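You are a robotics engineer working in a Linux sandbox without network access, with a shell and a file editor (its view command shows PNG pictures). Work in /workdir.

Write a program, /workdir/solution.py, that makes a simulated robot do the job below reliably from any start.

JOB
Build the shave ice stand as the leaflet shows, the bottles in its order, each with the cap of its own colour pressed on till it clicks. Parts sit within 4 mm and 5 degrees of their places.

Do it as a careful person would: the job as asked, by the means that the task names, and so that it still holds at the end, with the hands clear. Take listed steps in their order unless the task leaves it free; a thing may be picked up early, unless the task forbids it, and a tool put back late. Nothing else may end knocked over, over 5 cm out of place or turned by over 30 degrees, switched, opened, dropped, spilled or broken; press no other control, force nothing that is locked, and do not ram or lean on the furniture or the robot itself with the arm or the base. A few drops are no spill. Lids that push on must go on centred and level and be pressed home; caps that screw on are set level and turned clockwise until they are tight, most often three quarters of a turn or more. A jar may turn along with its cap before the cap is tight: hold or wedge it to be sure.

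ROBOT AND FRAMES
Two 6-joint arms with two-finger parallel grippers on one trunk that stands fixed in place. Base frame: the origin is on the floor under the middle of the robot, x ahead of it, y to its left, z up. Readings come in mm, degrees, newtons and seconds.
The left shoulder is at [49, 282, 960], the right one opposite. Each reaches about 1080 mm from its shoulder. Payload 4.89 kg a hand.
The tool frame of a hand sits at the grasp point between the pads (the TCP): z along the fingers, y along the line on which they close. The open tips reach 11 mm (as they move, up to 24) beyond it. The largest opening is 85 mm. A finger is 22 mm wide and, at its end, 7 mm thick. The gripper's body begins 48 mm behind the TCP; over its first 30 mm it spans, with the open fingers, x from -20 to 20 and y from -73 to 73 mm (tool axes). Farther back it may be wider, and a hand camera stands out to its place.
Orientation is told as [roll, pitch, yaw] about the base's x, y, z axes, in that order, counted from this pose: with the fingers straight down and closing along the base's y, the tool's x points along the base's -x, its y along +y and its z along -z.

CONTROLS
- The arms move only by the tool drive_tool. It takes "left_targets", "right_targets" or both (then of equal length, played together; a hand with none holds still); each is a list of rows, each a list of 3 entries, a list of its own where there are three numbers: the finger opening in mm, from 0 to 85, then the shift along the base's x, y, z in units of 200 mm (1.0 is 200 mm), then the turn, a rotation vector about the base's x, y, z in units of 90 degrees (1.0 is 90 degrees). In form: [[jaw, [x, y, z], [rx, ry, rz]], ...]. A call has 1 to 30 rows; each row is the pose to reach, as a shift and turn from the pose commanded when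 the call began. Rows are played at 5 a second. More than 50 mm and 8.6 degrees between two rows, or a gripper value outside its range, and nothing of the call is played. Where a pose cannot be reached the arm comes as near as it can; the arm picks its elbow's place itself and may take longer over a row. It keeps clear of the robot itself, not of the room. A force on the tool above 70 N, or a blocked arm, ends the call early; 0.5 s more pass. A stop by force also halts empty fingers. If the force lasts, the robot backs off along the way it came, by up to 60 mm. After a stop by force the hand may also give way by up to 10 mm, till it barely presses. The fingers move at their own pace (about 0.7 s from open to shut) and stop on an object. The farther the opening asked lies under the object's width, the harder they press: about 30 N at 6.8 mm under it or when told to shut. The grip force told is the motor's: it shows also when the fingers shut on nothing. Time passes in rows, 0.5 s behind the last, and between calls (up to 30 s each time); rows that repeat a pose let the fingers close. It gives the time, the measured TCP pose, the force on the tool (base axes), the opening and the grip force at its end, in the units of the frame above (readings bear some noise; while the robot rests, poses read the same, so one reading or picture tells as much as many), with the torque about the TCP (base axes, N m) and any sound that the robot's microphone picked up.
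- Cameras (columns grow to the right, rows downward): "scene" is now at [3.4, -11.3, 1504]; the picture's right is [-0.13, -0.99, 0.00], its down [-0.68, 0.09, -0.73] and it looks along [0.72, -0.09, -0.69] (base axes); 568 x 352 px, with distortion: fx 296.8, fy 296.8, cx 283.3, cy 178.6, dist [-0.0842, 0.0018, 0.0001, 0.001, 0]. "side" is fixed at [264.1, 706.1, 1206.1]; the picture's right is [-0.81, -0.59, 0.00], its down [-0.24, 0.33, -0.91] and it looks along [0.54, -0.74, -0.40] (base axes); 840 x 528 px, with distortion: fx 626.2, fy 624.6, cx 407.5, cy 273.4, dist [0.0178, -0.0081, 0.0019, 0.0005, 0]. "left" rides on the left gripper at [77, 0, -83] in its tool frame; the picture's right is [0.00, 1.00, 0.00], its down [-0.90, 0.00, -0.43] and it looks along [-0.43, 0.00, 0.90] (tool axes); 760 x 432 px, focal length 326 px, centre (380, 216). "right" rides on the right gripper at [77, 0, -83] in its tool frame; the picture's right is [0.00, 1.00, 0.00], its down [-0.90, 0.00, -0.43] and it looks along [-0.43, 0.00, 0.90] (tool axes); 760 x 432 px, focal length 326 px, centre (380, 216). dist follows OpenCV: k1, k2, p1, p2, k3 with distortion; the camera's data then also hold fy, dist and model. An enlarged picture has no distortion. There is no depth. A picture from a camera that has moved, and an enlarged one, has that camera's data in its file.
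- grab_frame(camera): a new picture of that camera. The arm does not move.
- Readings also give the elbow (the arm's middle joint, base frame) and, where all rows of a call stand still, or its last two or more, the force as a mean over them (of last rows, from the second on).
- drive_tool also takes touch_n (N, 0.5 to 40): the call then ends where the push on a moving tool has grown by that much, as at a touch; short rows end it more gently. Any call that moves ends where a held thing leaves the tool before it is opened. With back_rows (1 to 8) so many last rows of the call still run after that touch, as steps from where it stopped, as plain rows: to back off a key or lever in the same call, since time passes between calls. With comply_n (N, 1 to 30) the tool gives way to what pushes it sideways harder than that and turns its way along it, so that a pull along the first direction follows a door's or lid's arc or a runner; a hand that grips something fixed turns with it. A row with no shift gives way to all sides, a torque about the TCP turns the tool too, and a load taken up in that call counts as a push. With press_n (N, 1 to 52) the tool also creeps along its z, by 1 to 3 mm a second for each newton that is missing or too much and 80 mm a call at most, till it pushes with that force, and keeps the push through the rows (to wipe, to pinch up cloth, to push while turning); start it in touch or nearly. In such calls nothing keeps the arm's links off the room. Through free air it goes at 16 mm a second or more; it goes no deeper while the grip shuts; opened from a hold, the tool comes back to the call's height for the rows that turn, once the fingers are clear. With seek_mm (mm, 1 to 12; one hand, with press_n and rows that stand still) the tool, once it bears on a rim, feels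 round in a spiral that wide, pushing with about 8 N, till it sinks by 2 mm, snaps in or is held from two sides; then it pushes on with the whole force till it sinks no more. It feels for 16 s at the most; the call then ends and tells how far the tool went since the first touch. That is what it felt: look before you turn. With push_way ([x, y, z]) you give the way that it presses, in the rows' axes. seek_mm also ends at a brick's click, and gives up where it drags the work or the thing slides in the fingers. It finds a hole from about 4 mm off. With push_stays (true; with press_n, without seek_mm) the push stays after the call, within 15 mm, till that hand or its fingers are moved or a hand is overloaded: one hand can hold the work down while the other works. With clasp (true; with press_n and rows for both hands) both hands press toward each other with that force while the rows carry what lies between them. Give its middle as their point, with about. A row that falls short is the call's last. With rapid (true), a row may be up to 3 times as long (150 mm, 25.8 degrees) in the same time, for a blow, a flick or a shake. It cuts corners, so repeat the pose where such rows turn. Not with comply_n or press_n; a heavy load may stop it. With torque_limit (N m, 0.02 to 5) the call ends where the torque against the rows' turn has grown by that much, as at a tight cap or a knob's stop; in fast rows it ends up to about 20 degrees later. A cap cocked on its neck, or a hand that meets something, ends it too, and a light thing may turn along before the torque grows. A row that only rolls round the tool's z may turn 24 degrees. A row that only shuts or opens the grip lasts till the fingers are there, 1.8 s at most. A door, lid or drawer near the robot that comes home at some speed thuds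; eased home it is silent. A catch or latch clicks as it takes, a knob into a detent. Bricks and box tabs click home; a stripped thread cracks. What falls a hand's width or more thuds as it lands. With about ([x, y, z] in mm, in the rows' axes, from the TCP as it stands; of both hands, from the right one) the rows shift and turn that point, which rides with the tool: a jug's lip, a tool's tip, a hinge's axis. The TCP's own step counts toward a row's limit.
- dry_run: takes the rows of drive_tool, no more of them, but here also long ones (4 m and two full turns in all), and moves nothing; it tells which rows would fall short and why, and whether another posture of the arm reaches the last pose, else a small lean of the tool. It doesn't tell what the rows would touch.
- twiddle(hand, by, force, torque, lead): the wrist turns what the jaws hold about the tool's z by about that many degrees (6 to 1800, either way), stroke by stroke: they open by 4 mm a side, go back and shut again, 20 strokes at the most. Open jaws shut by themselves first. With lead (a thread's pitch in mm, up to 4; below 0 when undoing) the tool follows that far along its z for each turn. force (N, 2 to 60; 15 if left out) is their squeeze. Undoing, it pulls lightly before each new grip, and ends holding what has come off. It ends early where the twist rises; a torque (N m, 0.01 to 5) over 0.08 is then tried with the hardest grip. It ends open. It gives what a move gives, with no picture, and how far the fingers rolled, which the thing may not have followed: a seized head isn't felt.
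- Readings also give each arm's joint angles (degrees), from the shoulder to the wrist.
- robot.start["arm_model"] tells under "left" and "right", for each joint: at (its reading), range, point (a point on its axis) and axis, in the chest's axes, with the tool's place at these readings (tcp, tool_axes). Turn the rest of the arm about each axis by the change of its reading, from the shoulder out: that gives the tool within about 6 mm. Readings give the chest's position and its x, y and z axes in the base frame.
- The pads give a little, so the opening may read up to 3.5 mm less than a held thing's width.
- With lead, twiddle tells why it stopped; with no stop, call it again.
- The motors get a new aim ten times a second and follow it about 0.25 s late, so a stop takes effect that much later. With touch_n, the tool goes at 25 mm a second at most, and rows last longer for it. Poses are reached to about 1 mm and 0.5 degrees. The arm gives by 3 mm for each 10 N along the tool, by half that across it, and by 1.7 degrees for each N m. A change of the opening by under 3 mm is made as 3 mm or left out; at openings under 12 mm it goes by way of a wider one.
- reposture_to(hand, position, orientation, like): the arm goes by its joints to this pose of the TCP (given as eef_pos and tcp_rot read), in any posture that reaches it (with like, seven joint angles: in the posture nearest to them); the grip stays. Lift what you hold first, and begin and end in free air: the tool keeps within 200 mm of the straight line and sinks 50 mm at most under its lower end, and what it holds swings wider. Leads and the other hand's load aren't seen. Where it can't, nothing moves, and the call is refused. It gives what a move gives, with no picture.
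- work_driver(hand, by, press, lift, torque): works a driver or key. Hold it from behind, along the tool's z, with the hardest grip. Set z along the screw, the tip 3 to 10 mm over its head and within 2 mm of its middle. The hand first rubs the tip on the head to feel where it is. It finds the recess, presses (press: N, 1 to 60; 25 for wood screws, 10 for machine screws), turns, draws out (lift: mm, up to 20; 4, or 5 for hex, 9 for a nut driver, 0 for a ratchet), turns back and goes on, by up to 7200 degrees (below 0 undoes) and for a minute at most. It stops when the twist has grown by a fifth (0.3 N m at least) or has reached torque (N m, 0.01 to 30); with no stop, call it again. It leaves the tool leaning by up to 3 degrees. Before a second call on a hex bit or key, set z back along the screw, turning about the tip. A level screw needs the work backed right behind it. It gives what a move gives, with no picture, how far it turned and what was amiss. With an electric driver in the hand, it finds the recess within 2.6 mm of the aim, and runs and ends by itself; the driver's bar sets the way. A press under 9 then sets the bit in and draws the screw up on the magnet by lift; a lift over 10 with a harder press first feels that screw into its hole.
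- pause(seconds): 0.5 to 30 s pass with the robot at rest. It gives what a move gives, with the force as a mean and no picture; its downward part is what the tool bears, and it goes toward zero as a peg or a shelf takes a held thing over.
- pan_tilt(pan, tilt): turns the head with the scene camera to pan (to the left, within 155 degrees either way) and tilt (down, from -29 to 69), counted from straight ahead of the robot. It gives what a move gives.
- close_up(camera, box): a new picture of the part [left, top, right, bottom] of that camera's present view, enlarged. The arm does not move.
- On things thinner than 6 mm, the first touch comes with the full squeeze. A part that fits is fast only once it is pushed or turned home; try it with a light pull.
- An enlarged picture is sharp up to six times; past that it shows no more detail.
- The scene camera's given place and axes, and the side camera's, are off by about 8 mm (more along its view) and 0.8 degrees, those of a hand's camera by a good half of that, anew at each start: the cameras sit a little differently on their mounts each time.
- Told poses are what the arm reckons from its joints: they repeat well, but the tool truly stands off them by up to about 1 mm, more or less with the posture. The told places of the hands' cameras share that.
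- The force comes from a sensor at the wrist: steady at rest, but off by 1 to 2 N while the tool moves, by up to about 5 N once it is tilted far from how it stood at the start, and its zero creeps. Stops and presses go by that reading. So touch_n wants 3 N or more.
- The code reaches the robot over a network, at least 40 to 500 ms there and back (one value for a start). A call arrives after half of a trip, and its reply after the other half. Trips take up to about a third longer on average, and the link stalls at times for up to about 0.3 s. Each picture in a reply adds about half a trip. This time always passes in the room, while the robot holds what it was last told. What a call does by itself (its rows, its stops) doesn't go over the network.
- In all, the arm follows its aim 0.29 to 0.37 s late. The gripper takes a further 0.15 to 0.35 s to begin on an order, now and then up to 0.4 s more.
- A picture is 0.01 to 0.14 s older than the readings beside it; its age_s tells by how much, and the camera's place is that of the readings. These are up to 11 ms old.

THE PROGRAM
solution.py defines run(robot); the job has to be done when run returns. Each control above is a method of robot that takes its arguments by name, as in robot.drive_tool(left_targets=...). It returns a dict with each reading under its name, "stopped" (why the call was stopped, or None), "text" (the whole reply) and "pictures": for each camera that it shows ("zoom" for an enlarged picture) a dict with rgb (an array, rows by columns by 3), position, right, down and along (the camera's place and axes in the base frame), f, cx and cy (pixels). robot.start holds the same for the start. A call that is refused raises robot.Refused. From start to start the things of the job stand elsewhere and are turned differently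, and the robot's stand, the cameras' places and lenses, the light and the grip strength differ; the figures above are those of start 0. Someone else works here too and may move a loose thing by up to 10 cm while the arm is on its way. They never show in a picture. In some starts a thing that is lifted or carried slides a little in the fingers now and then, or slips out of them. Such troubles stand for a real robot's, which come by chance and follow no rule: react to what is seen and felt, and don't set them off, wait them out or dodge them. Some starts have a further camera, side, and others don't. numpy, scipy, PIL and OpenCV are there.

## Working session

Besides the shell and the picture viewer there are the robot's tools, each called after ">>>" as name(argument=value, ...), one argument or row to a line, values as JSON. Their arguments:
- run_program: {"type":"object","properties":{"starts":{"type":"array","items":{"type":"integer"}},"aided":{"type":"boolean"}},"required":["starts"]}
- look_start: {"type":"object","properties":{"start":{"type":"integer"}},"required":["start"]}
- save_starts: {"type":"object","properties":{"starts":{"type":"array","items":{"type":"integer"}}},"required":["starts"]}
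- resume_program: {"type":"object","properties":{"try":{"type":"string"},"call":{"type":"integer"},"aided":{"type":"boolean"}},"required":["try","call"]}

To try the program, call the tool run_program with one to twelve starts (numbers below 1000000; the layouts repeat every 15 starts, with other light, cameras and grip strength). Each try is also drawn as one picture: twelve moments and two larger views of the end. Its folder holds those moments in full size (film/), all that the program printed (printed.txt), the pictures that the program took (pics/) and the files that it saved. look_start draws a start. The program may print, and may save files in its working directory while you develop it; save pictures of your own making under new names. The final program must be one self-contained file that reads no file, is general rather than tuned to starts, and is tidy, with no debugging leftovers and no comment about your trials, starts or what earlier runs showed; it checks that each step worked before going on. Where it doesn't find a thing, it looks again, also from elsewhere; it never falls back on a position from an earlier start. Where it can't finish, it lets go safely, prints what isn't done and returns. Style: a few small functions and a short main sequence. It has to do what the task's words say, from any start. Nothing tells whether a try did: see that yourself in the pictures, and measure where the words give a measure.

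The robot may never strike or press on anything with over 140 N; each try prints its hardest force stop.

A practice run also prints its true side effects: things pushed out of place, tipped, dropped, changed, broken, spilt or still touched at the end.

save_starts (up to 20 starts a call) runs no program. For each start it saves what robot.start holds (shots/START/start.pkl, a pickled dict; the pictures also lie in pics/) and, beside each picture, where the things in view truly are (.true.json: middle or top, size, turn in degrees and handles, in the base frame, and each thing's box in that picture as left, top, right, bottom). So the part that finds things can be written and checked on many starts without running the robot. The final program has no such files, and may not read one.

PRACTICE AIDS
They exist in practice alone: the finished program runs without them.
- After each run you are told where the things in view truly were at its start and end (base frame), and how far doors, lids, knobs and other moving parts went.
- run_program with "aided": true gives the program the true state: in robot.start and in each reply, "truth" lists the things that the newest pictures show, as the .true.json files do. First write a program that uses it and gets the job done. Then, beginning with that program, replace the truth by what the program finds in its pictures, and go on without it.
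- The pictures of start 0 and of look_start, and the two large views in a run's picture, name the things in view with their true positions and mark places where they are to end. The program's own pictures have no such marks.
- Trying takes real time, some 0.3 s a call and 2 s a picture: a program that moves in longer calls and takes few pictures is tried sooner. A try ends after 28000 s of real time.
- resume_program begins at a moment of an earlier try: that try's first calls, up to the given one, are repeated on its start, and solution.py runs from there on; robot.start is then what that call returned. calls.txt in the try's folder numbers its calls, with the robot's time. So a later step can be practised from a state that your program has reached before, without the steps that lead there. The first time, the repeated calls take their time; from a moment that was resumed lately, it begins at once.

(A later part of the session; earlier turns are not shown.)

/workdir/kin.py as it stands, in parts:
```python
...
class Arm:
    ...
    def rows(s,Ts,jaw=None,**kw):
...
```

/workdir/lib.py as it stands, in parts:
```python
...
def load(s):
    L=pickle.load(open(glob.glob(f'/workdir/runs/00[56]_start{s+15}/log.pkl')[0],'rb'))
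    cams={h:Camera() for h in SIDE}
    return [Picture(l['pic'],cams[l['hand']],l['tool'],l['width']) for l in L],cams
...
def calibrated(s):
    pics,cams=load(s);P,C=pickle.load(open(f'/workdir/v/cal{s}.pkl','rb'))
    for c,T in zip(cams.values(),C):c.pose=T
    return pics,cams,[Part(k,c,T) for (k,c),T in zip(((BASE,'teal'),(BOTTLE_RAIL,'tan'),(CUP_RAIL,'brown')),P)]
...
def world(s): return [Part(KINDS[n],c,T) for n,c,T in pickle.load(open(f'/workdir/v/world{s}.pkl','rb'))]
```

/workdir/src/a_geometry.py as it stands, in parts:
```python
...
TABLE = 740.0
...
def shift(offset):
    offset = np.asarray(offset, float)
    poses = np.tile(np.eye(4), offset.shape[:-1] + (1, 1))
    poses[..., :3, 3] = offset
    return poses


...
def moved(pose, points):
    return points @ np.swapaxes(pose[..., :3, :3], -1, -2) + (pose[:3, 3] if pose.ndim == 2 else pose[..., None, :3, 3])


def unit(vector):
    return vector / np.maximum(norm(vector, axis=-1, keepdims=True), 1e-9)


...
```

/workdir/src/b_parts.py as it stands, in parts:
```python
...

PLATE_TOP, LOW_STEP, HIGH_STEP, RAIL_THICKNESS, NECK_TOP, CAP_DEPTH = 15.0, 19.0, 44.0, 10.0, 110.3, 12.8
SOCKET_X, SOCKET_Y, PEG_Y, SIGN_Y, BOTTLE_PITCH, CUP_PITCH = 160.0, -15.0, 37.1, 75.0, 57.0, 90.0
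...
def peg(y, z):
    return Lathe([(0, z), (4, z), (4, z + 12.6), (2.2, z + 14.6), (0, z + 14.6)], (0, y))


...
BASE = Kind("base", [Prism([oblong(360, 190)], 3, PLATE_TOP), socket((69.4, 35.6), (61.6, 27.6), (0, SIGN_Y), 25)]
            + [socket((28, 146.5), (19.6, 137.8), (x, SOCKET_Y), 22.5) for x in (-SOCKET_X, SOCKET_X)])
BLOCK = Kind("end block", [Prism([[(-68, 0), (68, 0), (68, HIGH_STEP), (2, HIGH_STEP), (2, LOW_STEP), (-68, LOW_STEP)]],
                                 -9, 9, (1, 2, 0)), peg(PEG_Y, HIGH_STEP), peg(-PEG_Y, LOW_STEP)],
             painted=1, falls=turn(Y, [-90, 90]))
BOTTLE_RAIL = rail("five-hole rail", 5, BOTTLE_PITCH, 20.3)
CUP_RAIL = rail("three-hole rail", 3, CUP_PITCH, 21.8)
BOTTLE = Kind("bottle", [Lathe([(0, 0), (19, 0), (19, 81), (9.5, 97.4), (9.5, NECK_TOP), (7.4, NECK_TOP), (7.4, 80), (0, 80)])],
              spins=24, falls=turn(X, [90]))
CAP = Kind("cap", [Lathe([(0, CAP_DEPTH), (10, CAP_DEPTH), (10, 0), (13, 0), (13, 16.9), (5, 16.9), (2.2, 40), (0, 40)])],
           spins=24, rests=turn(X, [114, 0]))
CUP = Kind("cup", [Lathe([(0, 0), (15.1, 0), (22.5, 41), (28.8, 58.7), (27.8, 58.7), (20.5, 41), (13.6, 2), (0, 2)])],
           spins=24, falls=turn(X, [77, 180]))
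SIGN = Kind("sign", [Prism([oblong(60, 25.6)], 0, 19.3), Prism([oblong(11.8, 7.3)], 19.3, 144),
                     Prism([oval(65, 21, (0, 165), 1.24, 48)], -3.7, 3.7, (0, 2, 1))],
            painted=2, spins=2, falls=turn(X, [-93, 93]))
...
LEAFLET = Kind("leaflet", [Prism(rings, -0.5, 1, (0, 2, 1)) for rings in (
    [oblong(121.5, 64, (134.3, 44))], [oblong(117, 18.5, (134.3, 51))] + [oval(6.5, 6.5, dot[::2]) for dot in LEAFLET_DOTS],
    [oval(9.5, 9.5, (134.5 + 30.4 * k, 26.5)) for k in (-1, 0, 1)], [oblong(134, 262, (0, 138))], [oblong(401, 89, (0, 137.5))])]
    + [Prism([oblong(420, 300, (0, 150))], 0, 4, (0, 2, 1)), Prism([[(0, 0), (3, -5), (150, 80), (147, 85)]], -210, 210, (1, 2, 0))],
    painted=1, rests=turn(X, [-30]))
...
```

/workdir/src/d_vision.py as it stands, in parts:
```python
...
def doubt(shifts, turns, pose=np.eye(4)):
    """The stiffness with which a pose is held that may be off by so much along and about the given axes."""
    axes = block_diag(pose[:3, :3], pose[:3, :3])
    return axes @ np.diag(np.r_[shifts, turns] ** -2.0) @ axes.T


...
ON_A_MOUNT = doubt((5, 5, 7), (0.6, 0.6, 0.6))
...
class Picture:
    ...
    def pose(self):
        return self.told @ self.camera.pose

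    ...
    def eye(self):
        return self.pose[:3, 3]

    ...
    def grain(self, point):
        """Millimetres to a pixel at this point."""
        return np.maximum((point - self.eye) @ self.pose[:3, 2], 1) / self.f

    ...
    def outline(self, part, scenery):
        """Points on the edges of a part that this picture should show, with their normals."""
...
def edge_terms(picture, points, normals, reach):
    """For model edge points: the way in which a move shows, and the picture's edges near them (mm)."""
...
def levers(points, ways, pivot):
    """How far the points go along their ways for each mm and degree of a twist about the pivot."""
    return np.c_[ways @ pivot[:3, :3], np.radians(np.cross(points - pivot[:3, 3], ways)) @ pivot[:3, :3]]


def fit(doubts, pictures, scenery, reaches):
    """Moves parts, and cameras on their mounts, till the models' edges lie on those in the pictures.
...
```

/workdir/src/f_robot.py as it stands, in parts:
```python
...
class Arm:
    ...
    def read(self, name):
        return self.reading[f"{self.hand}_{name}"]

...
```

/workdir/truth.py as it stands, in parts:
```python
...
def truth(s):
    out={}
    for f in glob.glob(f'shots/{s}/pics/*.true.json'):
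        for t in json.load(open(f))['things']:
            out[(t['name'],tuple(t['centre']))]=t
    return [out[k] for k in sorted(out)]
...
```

View /workdir/start0/pics/000_scene.png

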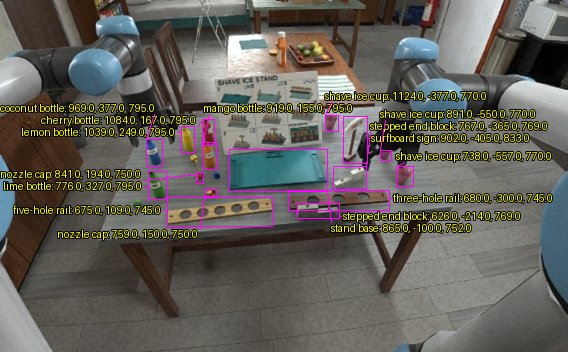

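View /workdir/start0/pics/000_side.png

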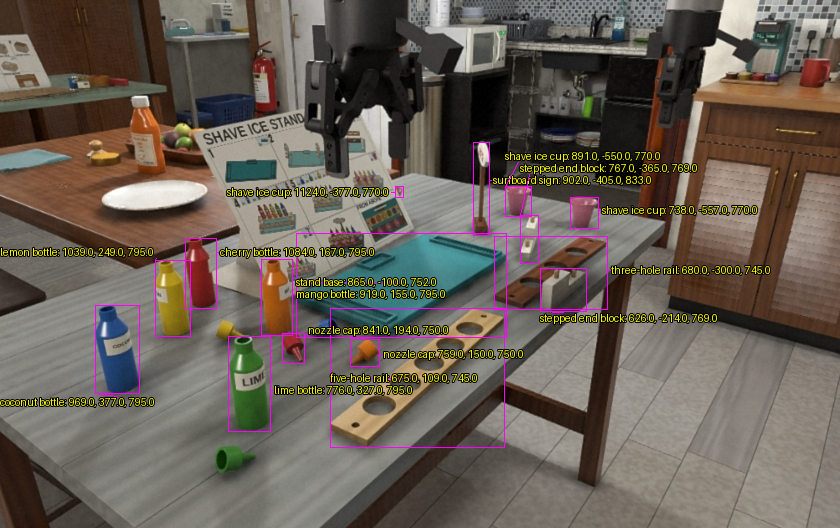

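```bash
cd /workdir && ls runs/007_start4/film runs/007_start4/pics | head -30; ls runs/007_start4 | grep -v -E 'fit|look|world'; awk '/green bottle left/,/blue bottle left/' runs/007_start4/notes.txt; awk '/== brown three/,/== tan/' runs/007_start4/notes.txt;  awk '/== brown sign/,0' runs/007_start4/notes.txt;  awk '/== brown sign/,0' runs/007_start0/notes.txt
```

```text
runs/007_start4/film:
00_0s.png
01_30s.png
02_94s.png
03_123s.png
04_159s.png
05_207s.png
06_281s.png
07_351s.png
08_434s.png
09_541s.png
10_720s.png
11_859s.png

runs/007_start4/pics:
000_left.json
000_left.png
000_right.json
000_right.png
000_scene.json
000_scene.png
000_side.json
000_side.png
004_left.json
004_left.png
006_left.json
006_left.png
009_left.json
009_left.png
011_left.json
calls.txt
film
film.png
notes.txt
pics
printed.txt
solution.py
== green bottle left 19 seat 30.0 30.0
   105 t=281 l [806.  285.1 952.6] F[1.5 0.  0.5] w31.2/31 g0   {"left joints allow a turn about the tool's z of": [150.0, -190.0]}
at pick 0.84 [ 1.  -0.5 -0.1  0.  -0.   3.3]
   pic 106
   107 t=287 l [830.2 277.4 859.5] F[ 1.5 -0.3  0.5] w31.2/31 g0 {'touch_n': 6}  {"left joints allow a turn about the tool's z of": [160.0, -180.0]}
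   108 t=289 l [830.1 277.2 860.4] F[ 1.3 -0.2  0.8] w18.3/11 g40   {"left joints allow a turn about the tool's z of": [160.0, -180.0]}
   109 t=290 l [830.2 277.2 888.6] F[ 1.2 -0.3  0. ] w7.2/11 g0  stopped in row 4 (left hand): the held thing left the tool; the commanded pose is now the measured one {"left joints allow a turn about the tool's z of": [160.0, -180.0]}
   110 t=294 l [ 831.9  -16.1 1111.2] F[1.5 0.  0.4] w11.1/11 g0   {"left joints allow a turn about the tool's z of": [160.0, -180.0]}
   111 t=298 l [ 893.3 -146.9  946.9] F[ 1.3 -0.3  0.8] w11.1/11 g0   {"left joints allow a turn about the tool's z of": [160.0, -180.0]}
in hand 0.0 [10.5  0.8 -7.2  0.5 10.6 -0.4] host [-0.1  0.1 -0.   0.  -0.   0. ]
   pic 112
   113 t=300 l [ 884.3 -142.7  934.7] F[1.7 0.  0.5] w11.1/11 g0   {"left joints allow a turn about the tool's z of": [170.0, -180.0]}
   114 t=303 l [ 884.2 -142.7  919.3] F[ 1.5 -0.3  0.5] w11.1/11 g0 {'touch_n': 5}  {"left joints allow a turn about the tool's z of": [170.0, -180.0]}
   115 t=307 l [ 884.1 -142.8  874.8] F[1.6 0.1 0.8] w11.1/11 g0 {'touch_n': 5}  {"left joints allow a turn about the tool's z of": [170.0, -180.0]}
left over [ 0.1  0.2 -1.2]
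   116 t=308 l [ 884.1 -142.8  874.8] F[1.2 0.2 0.6] w31.2/31 g0   {"left joints allow a turn about the tool's z of": [170.0, -180.0]}
   117 t=311 l [ 863.2 -130.2  966.3] F[ 0.8 -0.1  0. ] w31.2/31 g0   {"left joints allow a turn about the tool's z of": [170.0, -180.0]}
after 0.0 [ 1.3 -0.1  1.9] [-1.4  0.8  0. ]
   pic 118
== blue bottle left 19 seat 40.0 40.0
== brown three-hole rail right 54 seat 0.0 0.0
   50 t=144 r [ 698.8 -294.3  858.8] F[ 0.4 -0.2 -0.7] w66.3/66 g0   {"right joints allow a turn about the tool's z of": [80.0, -260.0]}
at pick 0.95 [ 0.3  0.2  0.  -0.  -0.   0. ]
   pic 51
   52 t=150 r [ 698.8 -293.   763.5] F[ 0.1 -0.4 -0.1] w66.0/66 g0 {'touch_n': 6}  {"right joints allow a turn about the tool's z of": [80.0, -260.0]}
   53 t=152 r [ 698.8 -293.   763.6] F[-0.4 -0.1  0.2] w54.0/46 g39   {"right joints allow a turn about the tool's z of": [80.0, -260.0]}
   54 t=154 r [ 698.5 -293.1  791.8] F[-0.1  0.1 -2.1] w54.0/46 g39   {"right joints allow a turn about the tool's z of": [80.0, -260.0]}
   55 t=159 r [ 742.4 -205.7  881.6] F[ 0.1 -0.5 -1.4] w54.0/46 g39   {"right joints allow a turn about the tool's z of": [170.0, -170.0]}
   56 t=164 r [828.8 -88.8 827.9] F[ 0.  -0.2 -1.2] w54.0/46 g39   {"right joints allow a turn about the tool's z of": [240.0, -100.0]}
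in hand 0.8 [-1.7  0.7 -0.2  0.1 -0.4 -0. ] host [-1.   0.2  0.8 -0.1  0.1 -0.2]
   pic 57
   58 t=166 r [828.3 -90.6 818.3] F[ 0.1 -0.6 -1. ] w54.0/46 g39   {"right joints allow a turn about the tool's z of": [240.0, -100.0]}
   59 t=169 r [828.3 -90.  807.7] F[ 0.1 -0.6  1. ] w54.0/46 g39 {'touch_n': 5} stopped in row 9 (right hand): the force on the tool changed by as much as was asked; the commanded pose now lies on the row's line, as far along as the tool got {"right joints allow a turn about the tool's z of": [240.0, -100.0]}
left over [0.1 0.2 8.3]
   60 t=170 r [828.3 -90.  807.7] F[ 0.6 -0.3  0.3] w66.0/66 g0   {"right joints allow a turn about the tool's z of": [240.0, -100.0]}
   61 t=173 r [828.4 -90.2 902.9] F[ 0.1 -0.2 -0.6] w66.0/66 g0   {"right joints allow a turn about the tool's z of": [240.0, -100.0]}
after 0.73 [ 0.6 -0.1  8.1] [-2.2 -0.6 -0.1]
   pic 62
== tan five-hole rail right 54 seat 10.0 10.0
== brown sign right 11.8 seat 50.0 50.0
   318 t=836 r [ 872.1 -371.9  933.9] F[ 1.1 -1.3 -2.3] w24.0/24 g0   {"right joints allow a turn about the tool's z of": [170.0, -170.0]}
at pick 0.88 [ 0.5 -0.1  0.6  0.   0.  -0.2]
   pic 319
   320 t=842 r [ 945.6 -373.1  874.2] F[ 1.1 -1.8 -2.2] w24.0/24 g0 {'touch_n': 6}  {"right joints allow a turn about the tool's z of": [170.0, -170.0]}
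   321 t=843 r [ 945.6 -373.1  874.4] F[ 1.3 -1.9 -2.1] w12.0/4 g27   {"right joints allow a turn about the tool's z of": [170.0, -170.0]}
   322 t=845 r [ 945.6 -373.4  902.6] F[ 1.6 -1.5 -3. ] w12.0/4 g26   {"right joints allow a turn about the tool's z of": [170.0, -170.0]}
   323 t=849 r [944.  -94.7 913.1] F[ 1.2 -2.2 -2.5] w12.0/4 g26   {"right joints allow a turn about the tool's z of": [160.0, -180.0]}
in hand 0.18 [ 0.1  0.1 -1.2 -0.4  0.7 -0.8] host [0. 0. 0. 0. 0. 0.]
   pic 324
   325 t=852 r [943.2 -96.1 902.2] F[ 1.4 -1.5 -2.8] w12.0/4 g26   {"right joints allow a turn about the tool's z of": [160.0, -180.0]}
   326 t=854 r [943.  -96.4 896.5] F[ 1.3 -1.8 -2.7] w12.0/4 g26 {'touch_n': 5} stopped in row 7 (right hand): the force on the tool changed by as much as was asked; the commanded pose now lies on the row's line, as far along as the tool got {"right joints allow a turn about the tool's z of": [160.0, -180.0]}
left over [-0.2 -0.6  8.8]
   327 t=855 r [943.4 -95.6 896.5] F[ 1.3 -1.7 -2.1] w24.0/24 g0   {"right joints allow a turn about the tool's z of": [160.0, -180.0]}
   328 t=858 r [870.9 -91.9 958.5] F[ 1.7 -2.1 -2.8] w24.0/24 g0   {"right joints allow a turn about the tool's z of": [160.0, -190.0]}
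after 0.53 [ 0.8 -0.4  1. ] [ 0.2  1.3 -0.5]
   pic 329
== brown sign right 11.8 seat 50.0 50.0
   275 t=755 r [ 834.3 -456.6  934.5] F[ 1.7 -0.5  2.7] w24.4/24 g0   {"right joints allow a turn about the tool's z of": [220.0, -120.0]}
at pick 0.97 [-0.1  0.2  0.4 -0.   0.   0.2]
   pic 276
   277 t=761 r [ 893.2 -412.   873.2] F[ 1.  -0.4  2.3] w24.4/24 g0 {'touch_n': 6}  {"right joints allow a turn about the tool's z of": [220.0, -130.0]}
   278 t=763 r [ 893.2 -412.1  873.1] F[ 1.  -0.6  2.5] w12.0/4 g24   {"right joints allow a turn about the tool's z of": [220.0, -130.0]}
   279 t=765 r [ 893.4 -412.   901.4] F[ 1.6 -0.3  1. ] w12.0/4 g24   {"right joints allow a turn about the tool's z of": [220.0, -130.0]}
   280 t=771 r [929.2 -97.8 911.4] F[2.  0.9 3.2] w12.0/4 g24   {"right joints allow a turn about the tool's z of": [160.0, -180.0]}
in hand 0.27 [ 0.5 -0.7 -1.7  0.2  0.  -0.5] host [0. 0. 0. 0. 0. 0.]
   pic 281
   282 t=774 r [931.2 -98.1 899.9] F[2.3 0.8 3.4] w12.0/4 g24   {"right joints allow a turn about the tool's z of": [160.0, -180.0]}
   283 t=776 r [930.7 -98.2 897.5] F[2.6 1.  4. ] w12.0/4 g24 {'touch_n': 5} stopped in row 5 (right hand): the force on the tool changed by as much as was asked; the commanded pose now lies on the row's line, as far along as the tool got {"right joints allow a turn about the tool's z of": [160.0, -180.0]}
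left over [-0.5  0.  11.8]
   284 t=777 r [931.4 -98.3 897.8] F[2.1 0.7 3.8] w24.1/24 g0   {"right joints allow a turn about the tool's z of": [160.0, -180.0]}
   285 t=780 r [859.  -98.9 958.9] F[2.1 1.1 3.1] w24.1/24 g0   {"right joints allow a turn about the tool's z of": [160.0, -180.0]}
after 0.01 [ 0.5  0.9 -0.5] [ 2.1 -0.6 -1.4]
   pic 286
```

View /workdir/runs/007_start4/film.png

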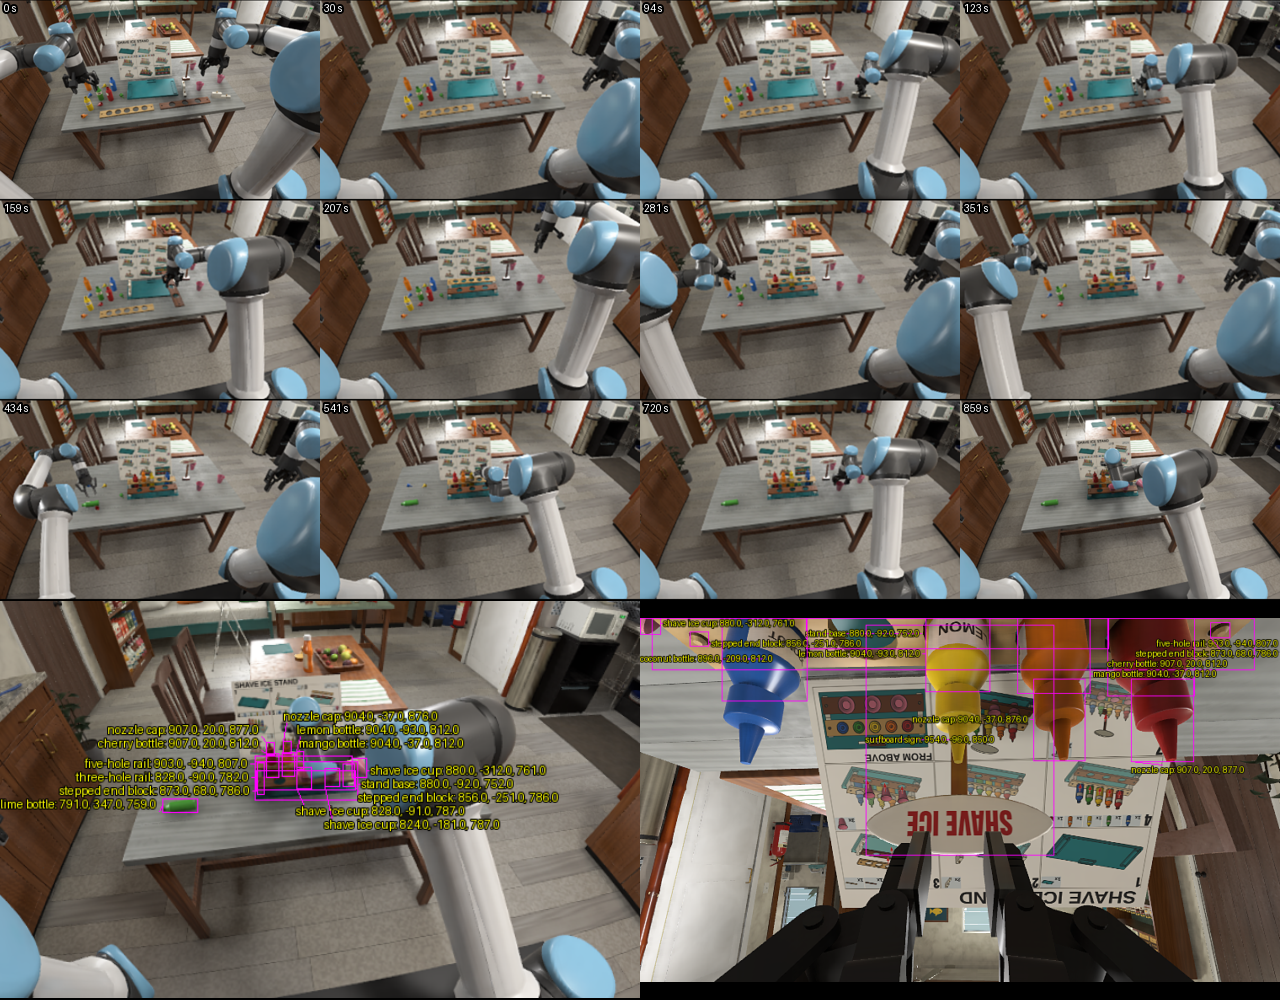

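```bash
cd /workdir && awk '/== red cap left 26 seat 44/{n++} n==2,/== green cap left/' runs/007_start4/notes.txt | cut -c1-150 | head -22; awk '/== pink cup right 57.5 seat 10/,/== pink cup right 57.5 seat 0.0/' runs/007_start4/notes.txt | cut -c1-200; python - <<'E'
import json
for t in json.load(open('shots/0/pics/000_scene.true.json')) if 1 else 0: print(t)
E
```

```text
== red cap left 26 seat 44.0 70.0
   167 t=434 l [783.6 309.3 855.4] F[-0.7 -1.3  0.2] w38.4/38 g0   {"left joints allow a turn about the tool's z of": [180.0, -160.0]}
at pick 0.8 [-0.  -0.2 -0.   0.  -0.  -0.5]
   pic 168
   169 t=440 l [752.1 294.6 767.6] F[-0.6 -2.   3.1] w38.4/38 g1 {'touch_n': 6}  {"left joints allow a turn about the tool's z of": [180.0, -160.0]}
   170 t=442 l [751.2 294.5 767.6] F[-0.5 -1.9  0.5] w26.1/18 g39   {"left joints allow a turn about the tool's z of": [180.0, -160.0]}
   171 t=444 l [751.  294.6 795.3] F[ 0.  -1.6 -0.4] w26.1/18 g39   {"left joints allow a turn about the tool's z of": [180.0, -160.0]}
   172 t=448 l [926.8 151.3 824.1] F[ 0.5 -0.2  0.3] w26.1/18 g39   {"left joints allow a turn about the tool's z of": [170.0, -170.0]}
   173 t=451 l [896.3  28.9 896.1] F[ 1.5 -0.8  0. ] w25.5/18 g38   {"left joints allow a turn about the tool's z of": [160.0, -180.0]}
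in hand 0.45 [-2.2 -0.2  2.2  0.3 -0.3 -0.9] host [-1.3  0.4  1.2 -0.   0.   0. ]
   pic 174
   175 t=454 l [893.2  31.3 885.9] F[ 1.3 -0.8  0. ] w25.5/18 g38   {"left joints allow a turn about the tool's z of": [160.0, -180.0]}
   176 t=456 l [893.4  30.9 882.4] F[ 1.8 -0.7  0.5] w25.5/18 g39 {'touch_n': 5} stopped in row 6 (left hand): the force on the tool changed by as muc
left over [ 0.4  0.  13.6]
   177 t=458 l [893.   30.1 866.9] F[ 2.3 -2.  25.3] w25.5/18 g37 {'press_n': 30, 'push_way': [0, 0, -1]}  {"left joints allow a turn about the tool's
pressed [-0.  -0.8 -1.9] oints allow a turn about the tool's z of: [160.0, -180.0]
chest position: [-0.7, -0.1, 960.0]
chest axes: [[1.0, 0.0, 0.0008], [0.0, 1.0, 0.0001], [-0.0008, -0.0001, 1.0]]
head pan, tilt: [-9.5, 45.4]
   178 t=461 l [892.9  30.5 869.1] F[ 2.  -0.8 -0.2] w38.4/38 g0   {"left joints allow a turn about the tool's z of": [160.0, -180.0]}
   179 t=464 l [847.4  60.2 931. ] F[ 1.8 -0.4 -0.4] w38.4/38 g0   {"left joints allow a turn about the tool's z of": [160.0, -180.0]}
after 0.82 [ 0.6 -0.6  1.7] [-2.1 -1.9  0.1]
== pink cup right 57.5 seat 10.0 9.0
   267 t=706 l [ 791.5  381.1 1068.4] F[ 1.  -0.3 -0.3] w37.5/38 g0   {"left joints allow a turn about the tool's z of": [150.0, -190.0]}
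   268 t=710 l [ 400.5  560.1 1100.1] F[0.4 0.1 0.1] w37.5/38 g0   {"left joints allow a turn about the tool's z of": [130.0, -210.0]}
   269 t=714 r [ 811.  -434.1  897.3] F[ 0.  -0.4 -1.1] w69.6/70 g0   {"right joints allow a turn about the tool's z of": [190.0, -160.0]}
at pick 0.74 [ 0.2 -0.  -0.  -0.  -0.  -4.5]
   pic 270
   271 t=720 r [ 819.  -434.7  803.1] F[ 0.1 -0.7 -0.2] w69.6/70 g0 {'touch_n': 6}  {"right joints allow a turn about the tool's z of": [180.0, -160.0]}
   272 t=722 r [ 818.9 -434.7  803.5] F[-0.1 -0.7 -0.1] w56.4/54 g8   {"right joints allow a turn about the tool's z of": [180.0, -160.0]}
   273 t=723 r [ 819.2 -434.8  831.7] F[ 0.3 -0.4 -1.3] w56.4/54 g9   {"right joints allow a turn about the tool's z of": [180.0, -160.0]}
   274 t=726 r [ 829.4 -320.8  883.1] F[ 0.5 -0.5 -1.3] w52.8/54 g0  stopped in row 7 (right hand): the held thing left the tool; the commanded pose is now the measured one {"right joints allow a turn
   275 t=728 r [ 829.3 -320.7  883.3] F[ 0.1 -0.3 -1.2] w84.9/85 g0   {"right joints allow a turn about the tool's z of": [180.0, -160.0]}
   276 t=730 r [ 829.1 -320.7  933.2] F[ 0.1 -0.2 -1.3] w84.9/85 g0   {"right joints allow a turn about the tool's z of": [180.0, -160.0]}
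   277 t=734 r [ 400.4 -559.5 1099.4] F[ 0.5  0.1 -0.6] w84.9/85 g0   {"right joints allow a turn about the tool's z of": [210.0, -130.0]}
   278 t=738 l [ 619.4  329.7 1109.8] F[0.5 0.2 0.1] w85.2/85 g0   {"left joints allow a turn about the tool's z of": [170.0, -180.0]}
   280 t=742 l [ 760.4  420.2 1060.3] F[0.2 0.  0.2] w85.2/85 g0   {"left joints allow a turn about the tool's z of": [90.0, -250.0]}
   282 t=747 l [ 840.2  329.8 1039.3] F[0.6 0.  0.3] w85.2/85 g0   {"left joints allow a turn about the tool's z of": [170.0, -170.0]}
   284 t=750 l [ 759.6   60.4 1040.9] F[1.  0.3 0.5] w85.2/85 g0   {"left joints allow a turn about the tool's z of": [160.0, -180.0]}
   286 t=755 l [ 759.8  -20.2 1019.6] F[0.6 0.6 0.3] w85.2/85 g0   {"left joints allow a turn about the tool's z of": [260.0, -80.0]}
== pink cup right 57.5 seat 0.0 2.0
time_s
things
```

```bash
cd /workdir && cat showlog.py truth.py mont.py | head -70; grep -n 'pic ' runs/007_start4/notes.txt | awk '{printf $3" "}'; cd runs/007_start4; python ../../mont.py ../../v/a.png 2 1 fit032.jpg fit057.jpg fit085.jpg fit174.jpg fit319.jpg fit324.jpg
```

```text
import pickle,sys
from PIL import Image,ImageDraw
def sheet(ims,labels,out,cols,scale=1):
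    ims=[Image.fromarray(i) for i in ims]
    ims=[i.resize((int(i.width*scale),int(i.height*scale)),Image.LANCZOS) for i in ims]
    w=max(i.width for i in ims);h=max(i.height for i in ims)
    W=Image.new('RGB',(w*cols,h*((len(ims)+cols-1)//cols)))
    for k,i in enumerate(ims):
        ImageDraw.Draw(i).text((3,3),labels[k],fill=(255,255,0))
        W.paste(i,((k%cols)*w,(k//cols)*h))
    W.save(out)
if __name__=='__main__':
    L=pickle.load(open(sys.argv[1],'rb'))
    if len(sys.argv)==2: print(' '.join(f"{k}:{l['name']}" for k,l in enumerate(L)))
    else:
        ids=[int(a) for a in sys.argv[5:]]
        sheet([L[k]['pic']['rgb'] for k in ids],[f"{k} {L[k]['name']}" for k in ids],sys.argv[2],int(sys.argv[3]),float(sys.argv[4]))
import json,glob,pickle
def truth(s):
    out={}
    for f in glob.glob(f'shots/{s}/pics/*.true.json'):
        for t in json.load(open(f))['things']:
            out[(t['name'],tuple(t['centre']))]=t
    return [out[k] for k in sorted(out)]
if __name__=='__main__':
  for s in range(15):
    st=pickle.load(open(f'shots/{s}/start.pkl','rb'))
    print('==',s,st['left_eef_pos'],st['left_tcp_rot'],st['right_eef_pos'],st['right_tcp_rot'],st['chest position'],st['head pan, tilt'],{c:(p['rgb'].shape[:2],p['f']) for c,p in st['pictures'].items()}, st['pictures']['scene']['position'])
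    print('; '.join(f"{t['name'].replace('stepped end ','').replace('shave ice ','').replace('nozzle ','').replace(' bottle','')} {int(t['centre'][0])},{int(t['centre'][1])},{int(t['centre'][2])} y{int(t['yaw'])}"+(f" t{t['tilt']}" if t['tilt'] else '') for t in truth(s)))
import sys
from PIL import Image, ImageDraw
def mont(files,out,cols=2,scale=1.0,label=True):
    ims=[Image.open(f).convert('RGB') for f in files]
    ims=[i.resize((int(i.width*scale),int(i.height*scale)),Image.LANCZOS) for i in ims]
    w=max(i.width for i in ims);h=max(i.height for i in ims)
    W=Image.new('RGB',(w*cols,h*((len(ims)+cols-1)//cols)))
    for k,i in enumerate(ims):
        if label: ImageDraw.Draw(i).text((3,3),files[k].split('/')[-1],fill=(255,255,0))
        W.paste(i,((k%cols)*w,(k//cols)*h))
    W.save(out)
if __name__=='__main__':
    mont(sys.argv[4:],sys.argv[1],int(sys.argv[2]),float(sys.argv[3]))
26 32 37 39 44 49 51 57 62 64 69 75 79 85 91 93 98 104 106 112 118 120 126 132 134 140 146 148 154 161 164 166 168 174 180 182 188 194 199 205 212 217 219 225 231 236 242 248 253 259 266 270 291 297 303 305 311 317 319 324 329 
```

View /workdir/v/a.png

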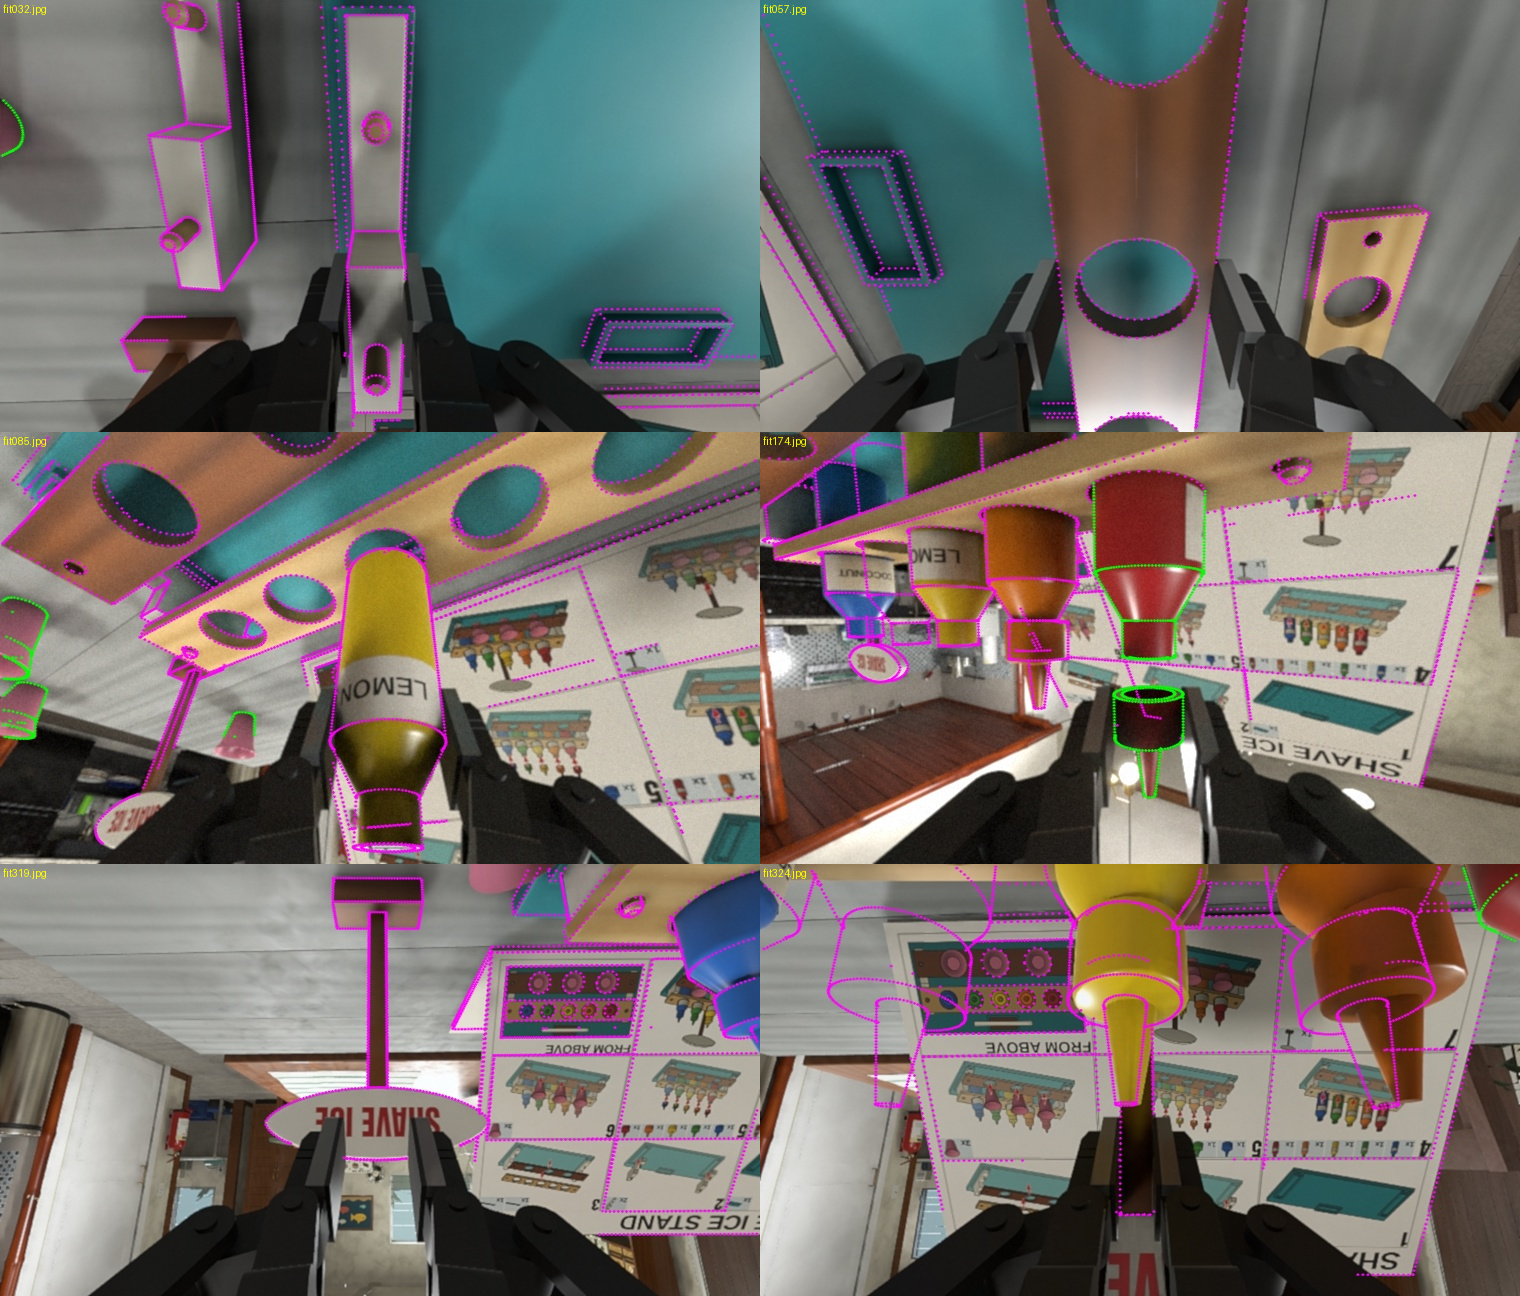

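```bash
cd /workdir && python - <<'E'
from truth import truth
for t in truth(0): print(t)
E
cat m3.py | head -60
```

```text
{'name': 'cherry bottle', 'centre': [1084.0, 167.0, 795.0], 'size': [38.0, 38.0, 111.0], 'yaw': 2.0, 'tilt': 0, 'foot_top_z': [740.0, 851.0], 'box': [320, 365, 349, 432]}
{'name': 'coconut bottle', 'centre': [969.0, 377.0, 795.0], 'size': [38.0, 38.0, 111.0], 'yaw': -73.0, 'tilt': 0, 'foot_top_z': [740.0, 851.0], 'box': [453, 316, 492, 391]}
{'name': 'five-hole rail', 'centre': [675.0, 109.0, 745.0], 'size': [348.0, 54.0, 10.0], 'yaw': -87.0, 'tilt': 0, 'foot_top_z': [740.0, 750.0], 'box': [119, 111, 418, 171]}
{'name': 'lemon bottle', 'centre': [1039.0, 249.0, 795.0], 'size': [38.0, 38.0, 111.0], 'yaw': 147.0, 'tilt': 0, 'foot_top_z': [740.0, 851.0], 'box': [373, 347, 398, 423]}
{'name': 'lime bottle', 'centre': [776.0, 327.0, 795.0], 'size': [38.0, 38.0, 111.0], 'yaw': -98.0, 'tilt': 0, 'foot_top_z': [740.0, 851.0], 'box': [431, 204, 474, 271]}
{'name': 'mango bottle', 'centre': [919.0, 155.0, 795.0], 'size': [38.0, 38.0, 111.0], 'yaw': -41.0, 'tilt': 0, 'foot_top_z': [740.0, 851.0], 'box': [301, 290, 337, 364]}
{'name': 'nozzle cap', 'centre': [759.0, 150.0, 750.0], 'size': [26.0, 26.0, 40.0], 'yaw': 93.0, 'tilt': 114, 'foot_top_z': [728.0, 772.0], 'box': [293, 196, 327, 217]}
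{'name': 'nozzle cap', 'centre': [841.0, 194.0, 750.0], 'size': [26.0, 26.0, 40.0], 'yaw': 178.0, 'tilt': 114, 'foot_top_z': [728.0, 772.0], 'box': [334, 247, 355, 278]}
{'name': 'shave ice cup', 'centre': [738.0, -557.0, 770.0], 'size': [58.0, 58.0, 59.0], 'yaw': 23.0, 'tilt': 0, 'foot_top_z': [740.0, 799.0]}
{'name': 'shave ice cup', 'centre': [891.0, -550.0, 770.0], 'size': [58.0, 58.0, 59.0], 'yaw': 109.0, 'tilt': 0, 'foot_top_z': [740.0, 799.0]}
{'name': 'shave ice cup', 'centre': [1124.0, -377.0, 770.0], 'size': [58.0, 58.0, 59.0], 'yaw': -76.0, 'tilt': 0, 'foot_top_z': [740.0, 799.0], 'box': [0, 391, 18, 425]}
{'name': 'stand base', 'centre': [865.0, -100.0, 752.0], 'size': [360.0, 190.0, 25.0], 'yaw': -90.0, 'tilt': 0, 'foot_top_z': [740.0, 765.0], 'box': [0, 211, 279, 328]}
{'name': 'stepped end block', 'centre': [626.0, -214.0, 769.0], 'size': [18.0, 136.0, 59.0], 'yaw': 0.0, 'tilt': 0, 'foot_top_z': [740.0, 799.0], 'box': [0, 88, 48, 111]}
{'name': 'stepped end block', 'centre': [767.0, -365.0, 769.0], 'size': [18.0, 136.0, 59.0], 'yaw': -160.0, 'tilt': 0, 'foot_top_z': [740.0, 799.0]}
{'name': 'surfboard sign', 'centre': [902.0, -405.0, 833.0], 'size': [130.0, 26.0, 186.0], 'yaw': -53.0, 'tilt': 0, 'foot_top_z': [740.0, 926.0]}
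{'name': 'three-hole rail', 'centre': [680.0, -300.0, 745.0], 'size': [348.0, 54.0, 10.0], 'yaw': -91.0, 'tilt': 0, 'foot_top_z': [740.0, 750.0], 'box': [0, 122, 90, 170]}
from metro import *
S.update(pickle.load(open('S2.pkl','rb')))
u=dict(b0=2,bh=15.7,sh=22.7,gh=25,gy=76,gw=62,gd=28,gwo=70,gdo=36,bz1=82,ow=65,op=1.25,cn=5)
S.update(u);D.update(u);S['base#2']=0
dims=[k for k in D if k not in('bw','bd')]
def sg(f): return .02 if f in('base#2',) else sig(f)
fit(list(OBJ),six('left','right',*OBJ)+dims,sg,[2,1.5,1.5,1,1,.7])
for o in ['left','right',*OBJ]:print(o,vec(S,o))
print({k:round(float(S[k]),2) for k in D})
pickle.dump(S,open('S3.pkl','wb'))
draw([5,39,16,48,41,34],'v/a.png',3,.75)
```

```bash
cd /workdir && export OMP_NUM_THREADS=1 OPENBLAS_NUM_THREADS=1 && cp -r src src_v1 && python - <<'E'
import re
p='src/b_parts.py';s=open(p).read()
s=s.replace("= 15.0, 19.0, 44.0, 10.0, 110.3, 12.8","= 17.0, 20.0, 45.0, 10.0, 110.6, 11.6")
s=s.replace("[(0, z), (4, z), (4, z + 12.6), (2.2, z + 14.6), (0, z + 14.6)]","[(0, z), (4, z), (4, z + 12), (2.2, z + 14), (0, z + 14)]")
open(p,'w').write(s)
E
cat > dims.py <<'E'
# joint least squares of model dimensions, part poses and camera mounts over many pictures
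from lib import *
import json,os
from PIL import Image
near=lambda a,b,t=.3: abs(a-b)<t
R=lambda p,at=(0,0): np.c_[p[:,:2]-at,np.zeros(len(p))]
rad=lambda p,at=(0,0): norm(p[:,:2]-at,axis=1)
def dims_of(kind,p):
    d={};x,y,z=p.T;sx=np.sign(x)[:,None]*X;O=np.ones((len(p),1))
    def add(n,m,v): d[kind.name[:6]+':'+n]=m[:,None]*v
    if kind is BASE:
        rim=(abs(x)>179.7)|(abs(y)>94.7); g=(abs(x)<40)&~rim; s=~g&~rim
        add('top',rim&near(z,PLATE_TOP),Z);add('bot',rim&(z<3.3),Z);add('w',abs(x)>179.7,sx);add('d',abs(y)>94.7,np.sign(y)[:,None]*Y)
        add('floor',~rim&near(z,PLATE_TOP),Z)
        add('gtop',g&(z>z[g].max()-.1) if g.any() else g,Z);add('stop',s&(z>z[s].max()-.1) if s.any() else s,Z)
        add('gy',g,Y);add('sy',s,Y);add('sx',s,sx)
        for n,m,c,rings in(('g',g,np.c_[0*x,0*x+SIGN_Y],BASE.solids[1].rings),('s',s,np.c_[np.sign(x)*SOCKET_X,0*x+SOCKET_Y],BASE.solids[2].rings)):
            q=p[:,:2]-c
            for nn,ring in zip('oi',rings):
                h=np.ptp(ring,axis=0)/2
                add(n+nn+'w',m&near(abs(q[:,0]),h[0]),np.sign(q[:,:1])*X);add(n+nn+'d',m&near(abs(q[:,1]),h[1]),np.sign(q[:,1:])*Y)
    if kind is BLOCK:
        pg=(abs(x)<5)&(abs(abs(y)-PEG_Y)<5)
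        add('hi',~pg&near(z,HIGH_STEP),Z);add('lo',~pg&near(z,LOW_STEP),Z);add('w',abs(x)>8.8,sx);add('l',abs(y)>67.8,np.sign(y)[:,None]*Y);add('mid',near(y,2),Y)
        add('pegy',pg,np.sign(y)[:,None]*Y);add('pegtop',pg&(z>np.where(y>0,HIGH_STEP,LOW_STEP)+11.5),Z)
        add('pegr',pg,unit(p*[1,1,0]-np.sign(y)[:,None]*Y*PEG_Y))
    if kind in(BOTTLE_RAIL,CUP_RAIL):
        rim=(abs(x)>173.8)|(abs(y)>26.8);pg=~rim&(abs(x)>150);pitch=BOTTLE_PITCH if kind is BOTTLE_RAIL else CUP_PITCH;k=np.round(x/pitch)[:,None]
        add('w',abs(y)>26.8,np.sign(y)[:,None]*Y);add('pegx',pg,sx);add('pegr',pg,unit(p*[1,1,0]-sx*SOCKET_X));add('pitch',~rim&~pg,k*X);add('r',~rim&~pg,unit(p*[1,1,0]-k*pitch*X))
    if kind in(BOTTLE,CAP,CUP):
        pr=kind.solids[0].profile;q=np.c_[rad(p),z];e=unit(R(p))
        for k,a in enumerate(pr):
            if a[0]==0: continue
            w=np.zeros(len(p))
            for b in(pr[k-1],pr[k+1]):
                t=(q-a)@(b-a)/((b-a)@(b-a));on=(norm(q-a-t[:,None]*(b-a),axis=1)<.2)&(t>-.01)&(t<1.01);w=np.maximum(w,on*(1-t))
            add(f'r{a}',w,e)
            if a[1]>0:add(f'z{a}',w,Z)
    if kind is SIGN:
        f=z<19.5;b=(z>144.05)|((abs(x)>6.2)&~f)
        add('fw',f&(abs(x)>29.8),sx);add('fd',f&(abs(y)>12.6),np.sign(y)[:,None]*Y);add('fh',f&(z>19),Z);add('pw',~f&~b,sx);add('pd',~f&~b,np.sign(y)[:,None]*Y);add('bz',b,Z);add('bd',b,np.sign(y)[:,None]*Y)
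    return d
def solve(sets,reach=1.5):
    """sets: list of groups; group = list of (picture, parts)"""
    names={};H=np.zeros((200,200));g=np.zeros(200)
    for group in sets:
        slots={};rows=[]
        for pic,parts in group:
            for part in parts:
                if part.kind is LEAFLET: continue
                pts,nrm=pic.outline(part,parts)
                if len(pts)<10 or pic.grain(part.middle)>1.3: continue
                ways,off,st,wd=edge_terms(pic,pts,nrm,reach)
                k=np.argmax(st*np.exp(-.5*(off/(1.3*wd[:,None]))**2),1);i=np.arange(len(k));o,s=off[i,k],st[i,k]
                w=(abs(o)<2.5*wd)*s/(s+.3)/wd**2/(1+(o/wd)**2*.5)
                cols={}
                for th,L in((part,levers(pts,ways,shift(part.middle))),(pic.camera,-levers(pts,ways,pic.pose)),(pic,-levers(pts,ways,pic.pose))):
                    b=slots.setdefault(th,200+6*len(slots))
                    for j in range(6):cols[b+j]=L[:,j]
                for n,v in dims_of(part.kind,moved(inv(part.pose),pts)).items():
                    cols[names.setdefault(n,len(names))]=np.sum(v@part.pose[:3,:3].T*ways,1)
                rows.append((list(cols),np.array(list(cols.values())).T,o,w))
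        n=200+6*len(slots);A=np.zeros((n,n));b=np.zeros(n)
        for c,J,o,w in rows:A[np.ix_(c,c)]+=(J.T*w)@J*.2;b[c]+=J.T@(w*o)*.2
        for th,k in slots.items():
            A[k:k+6,k:k+6]+=doubt((5,5,.02),(.02,.02,5)) if isinstance(th,Part) else ON_A_MOUNT if isinstance(th,Camera) else doubt((.4,.4,.4),(.05,.05,.05))
        K=np.linalg.solve(A[200:,200:],np.c_[A[200:,:200],b[200:]])
        H+=A[:200,:200]-A[:200,200:]@K[:,:200];g+=b[:200]-A[:200,200:]@K[:,200]
    m=len(names);C=inv(H[:m,:m]+np.eye(m));x=C@g[:m]
    last=''
    for n in sorted(names):
        if n[:6]!=last:print('\n'+n[:6],end=': ');last=n[:6]
        if C[names[n],names[n]]<.2:print(f'{n.split(":")[1]} {x[names[n]]:+.2f}',end='; ')
    print()
if __name__=='__main__':
    sets=[]
    for s in range(0,15,2):
        pics,cams,_=calibrated(s);W=world(s)
        for p in W:p.pose[2,3]-=moved(p.pose,p.kind.corners)[:,2].min()-TABLE-(3 if p.kind is BASE else 0)
        fit({**{p:doubt((3,3,.02),(.02,.02,2)) for p in W if p.kind is not LEAFLET},**{c:ON_A_MOUNT for c in cams.values()}},pics,W,(2,1.5))
        sets.append([(p,W) for p in pics])
    solve(sets)
E
time python dims.py
```

```text
base:b: bot +0.63; 
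base:d: d -0.32; 
base:f: floor -0.68; 
base:g: gid -0.13; giw -0.10; god -0.26; gow -0.26; gtop -1.04; gy -0.68; 
base:s: sid -0.20; siw -0.09; sod -0.01; sow +0.27; stop -0.01; sx +0.08; sy +0.05; 
base:t: top -1.31; 
base:w: w +0.04; 
bottle: r[  7.4 110.6] -0.49; r[  9.5 110.6] +0.08; r[ 7.4 80. ] -0.13; r[ 9.5 97.4] -0.16; r[19.  0.] -0.40; r[19. 81.] -0.00; z[  7.4 110.6] +0.07; z[  9.5 110.6] -0.48; z[ 9.5 97.4] +0.27; z[19. 81.] -0.32; 
cap:r[: r[ 2.2 40. ] -0.15; r[ 5.  16.9] +0.82; r[10.  0.] -0.22; r[13.  0.] -0.23; r[13.  16.9] -0.39; 
cap:z[: z[ 2.2 40. ] -0.13; z[ 5.  16.9] -0.23; z[13.  16.9] +0.08; 
cup:r[: r[13.6  2. ] +0.09; r[15.1  0. ] -0.24; r[20.5 41. ] +0.10; r[22.5 41. ] +0.40; r[27.8 58.7] +0.30; r[28.8 58.7] -0.08; 
cup:z[: z[20.5 41. ] +0.40; z[27.8 58.7] +0.29; z[28.8 58.7] -0.34; 
end bl: hi -0.65; l -0.18; lo -0.78; mid +0.16; pegr -0.10; pegtop -0.22; pegy +0.03; w -0.06; 
five-h: pegr -0.40; pegx -0.03; pitch -0.01; r -0.14; w -0.12; 
sign:b: bd +0.24; bz -0.19; 
sign:f: fd -0.11; fh -0.27; fw -0.20; 
sign:p: pd -0.15; pw -0.15; 
three-: pegr -0.40; pegx +0.04; pitch +0.06; r -0.13; w -0.06; 
real	0m26.123s
user	0m24.539s
sys	0m1.555s
```

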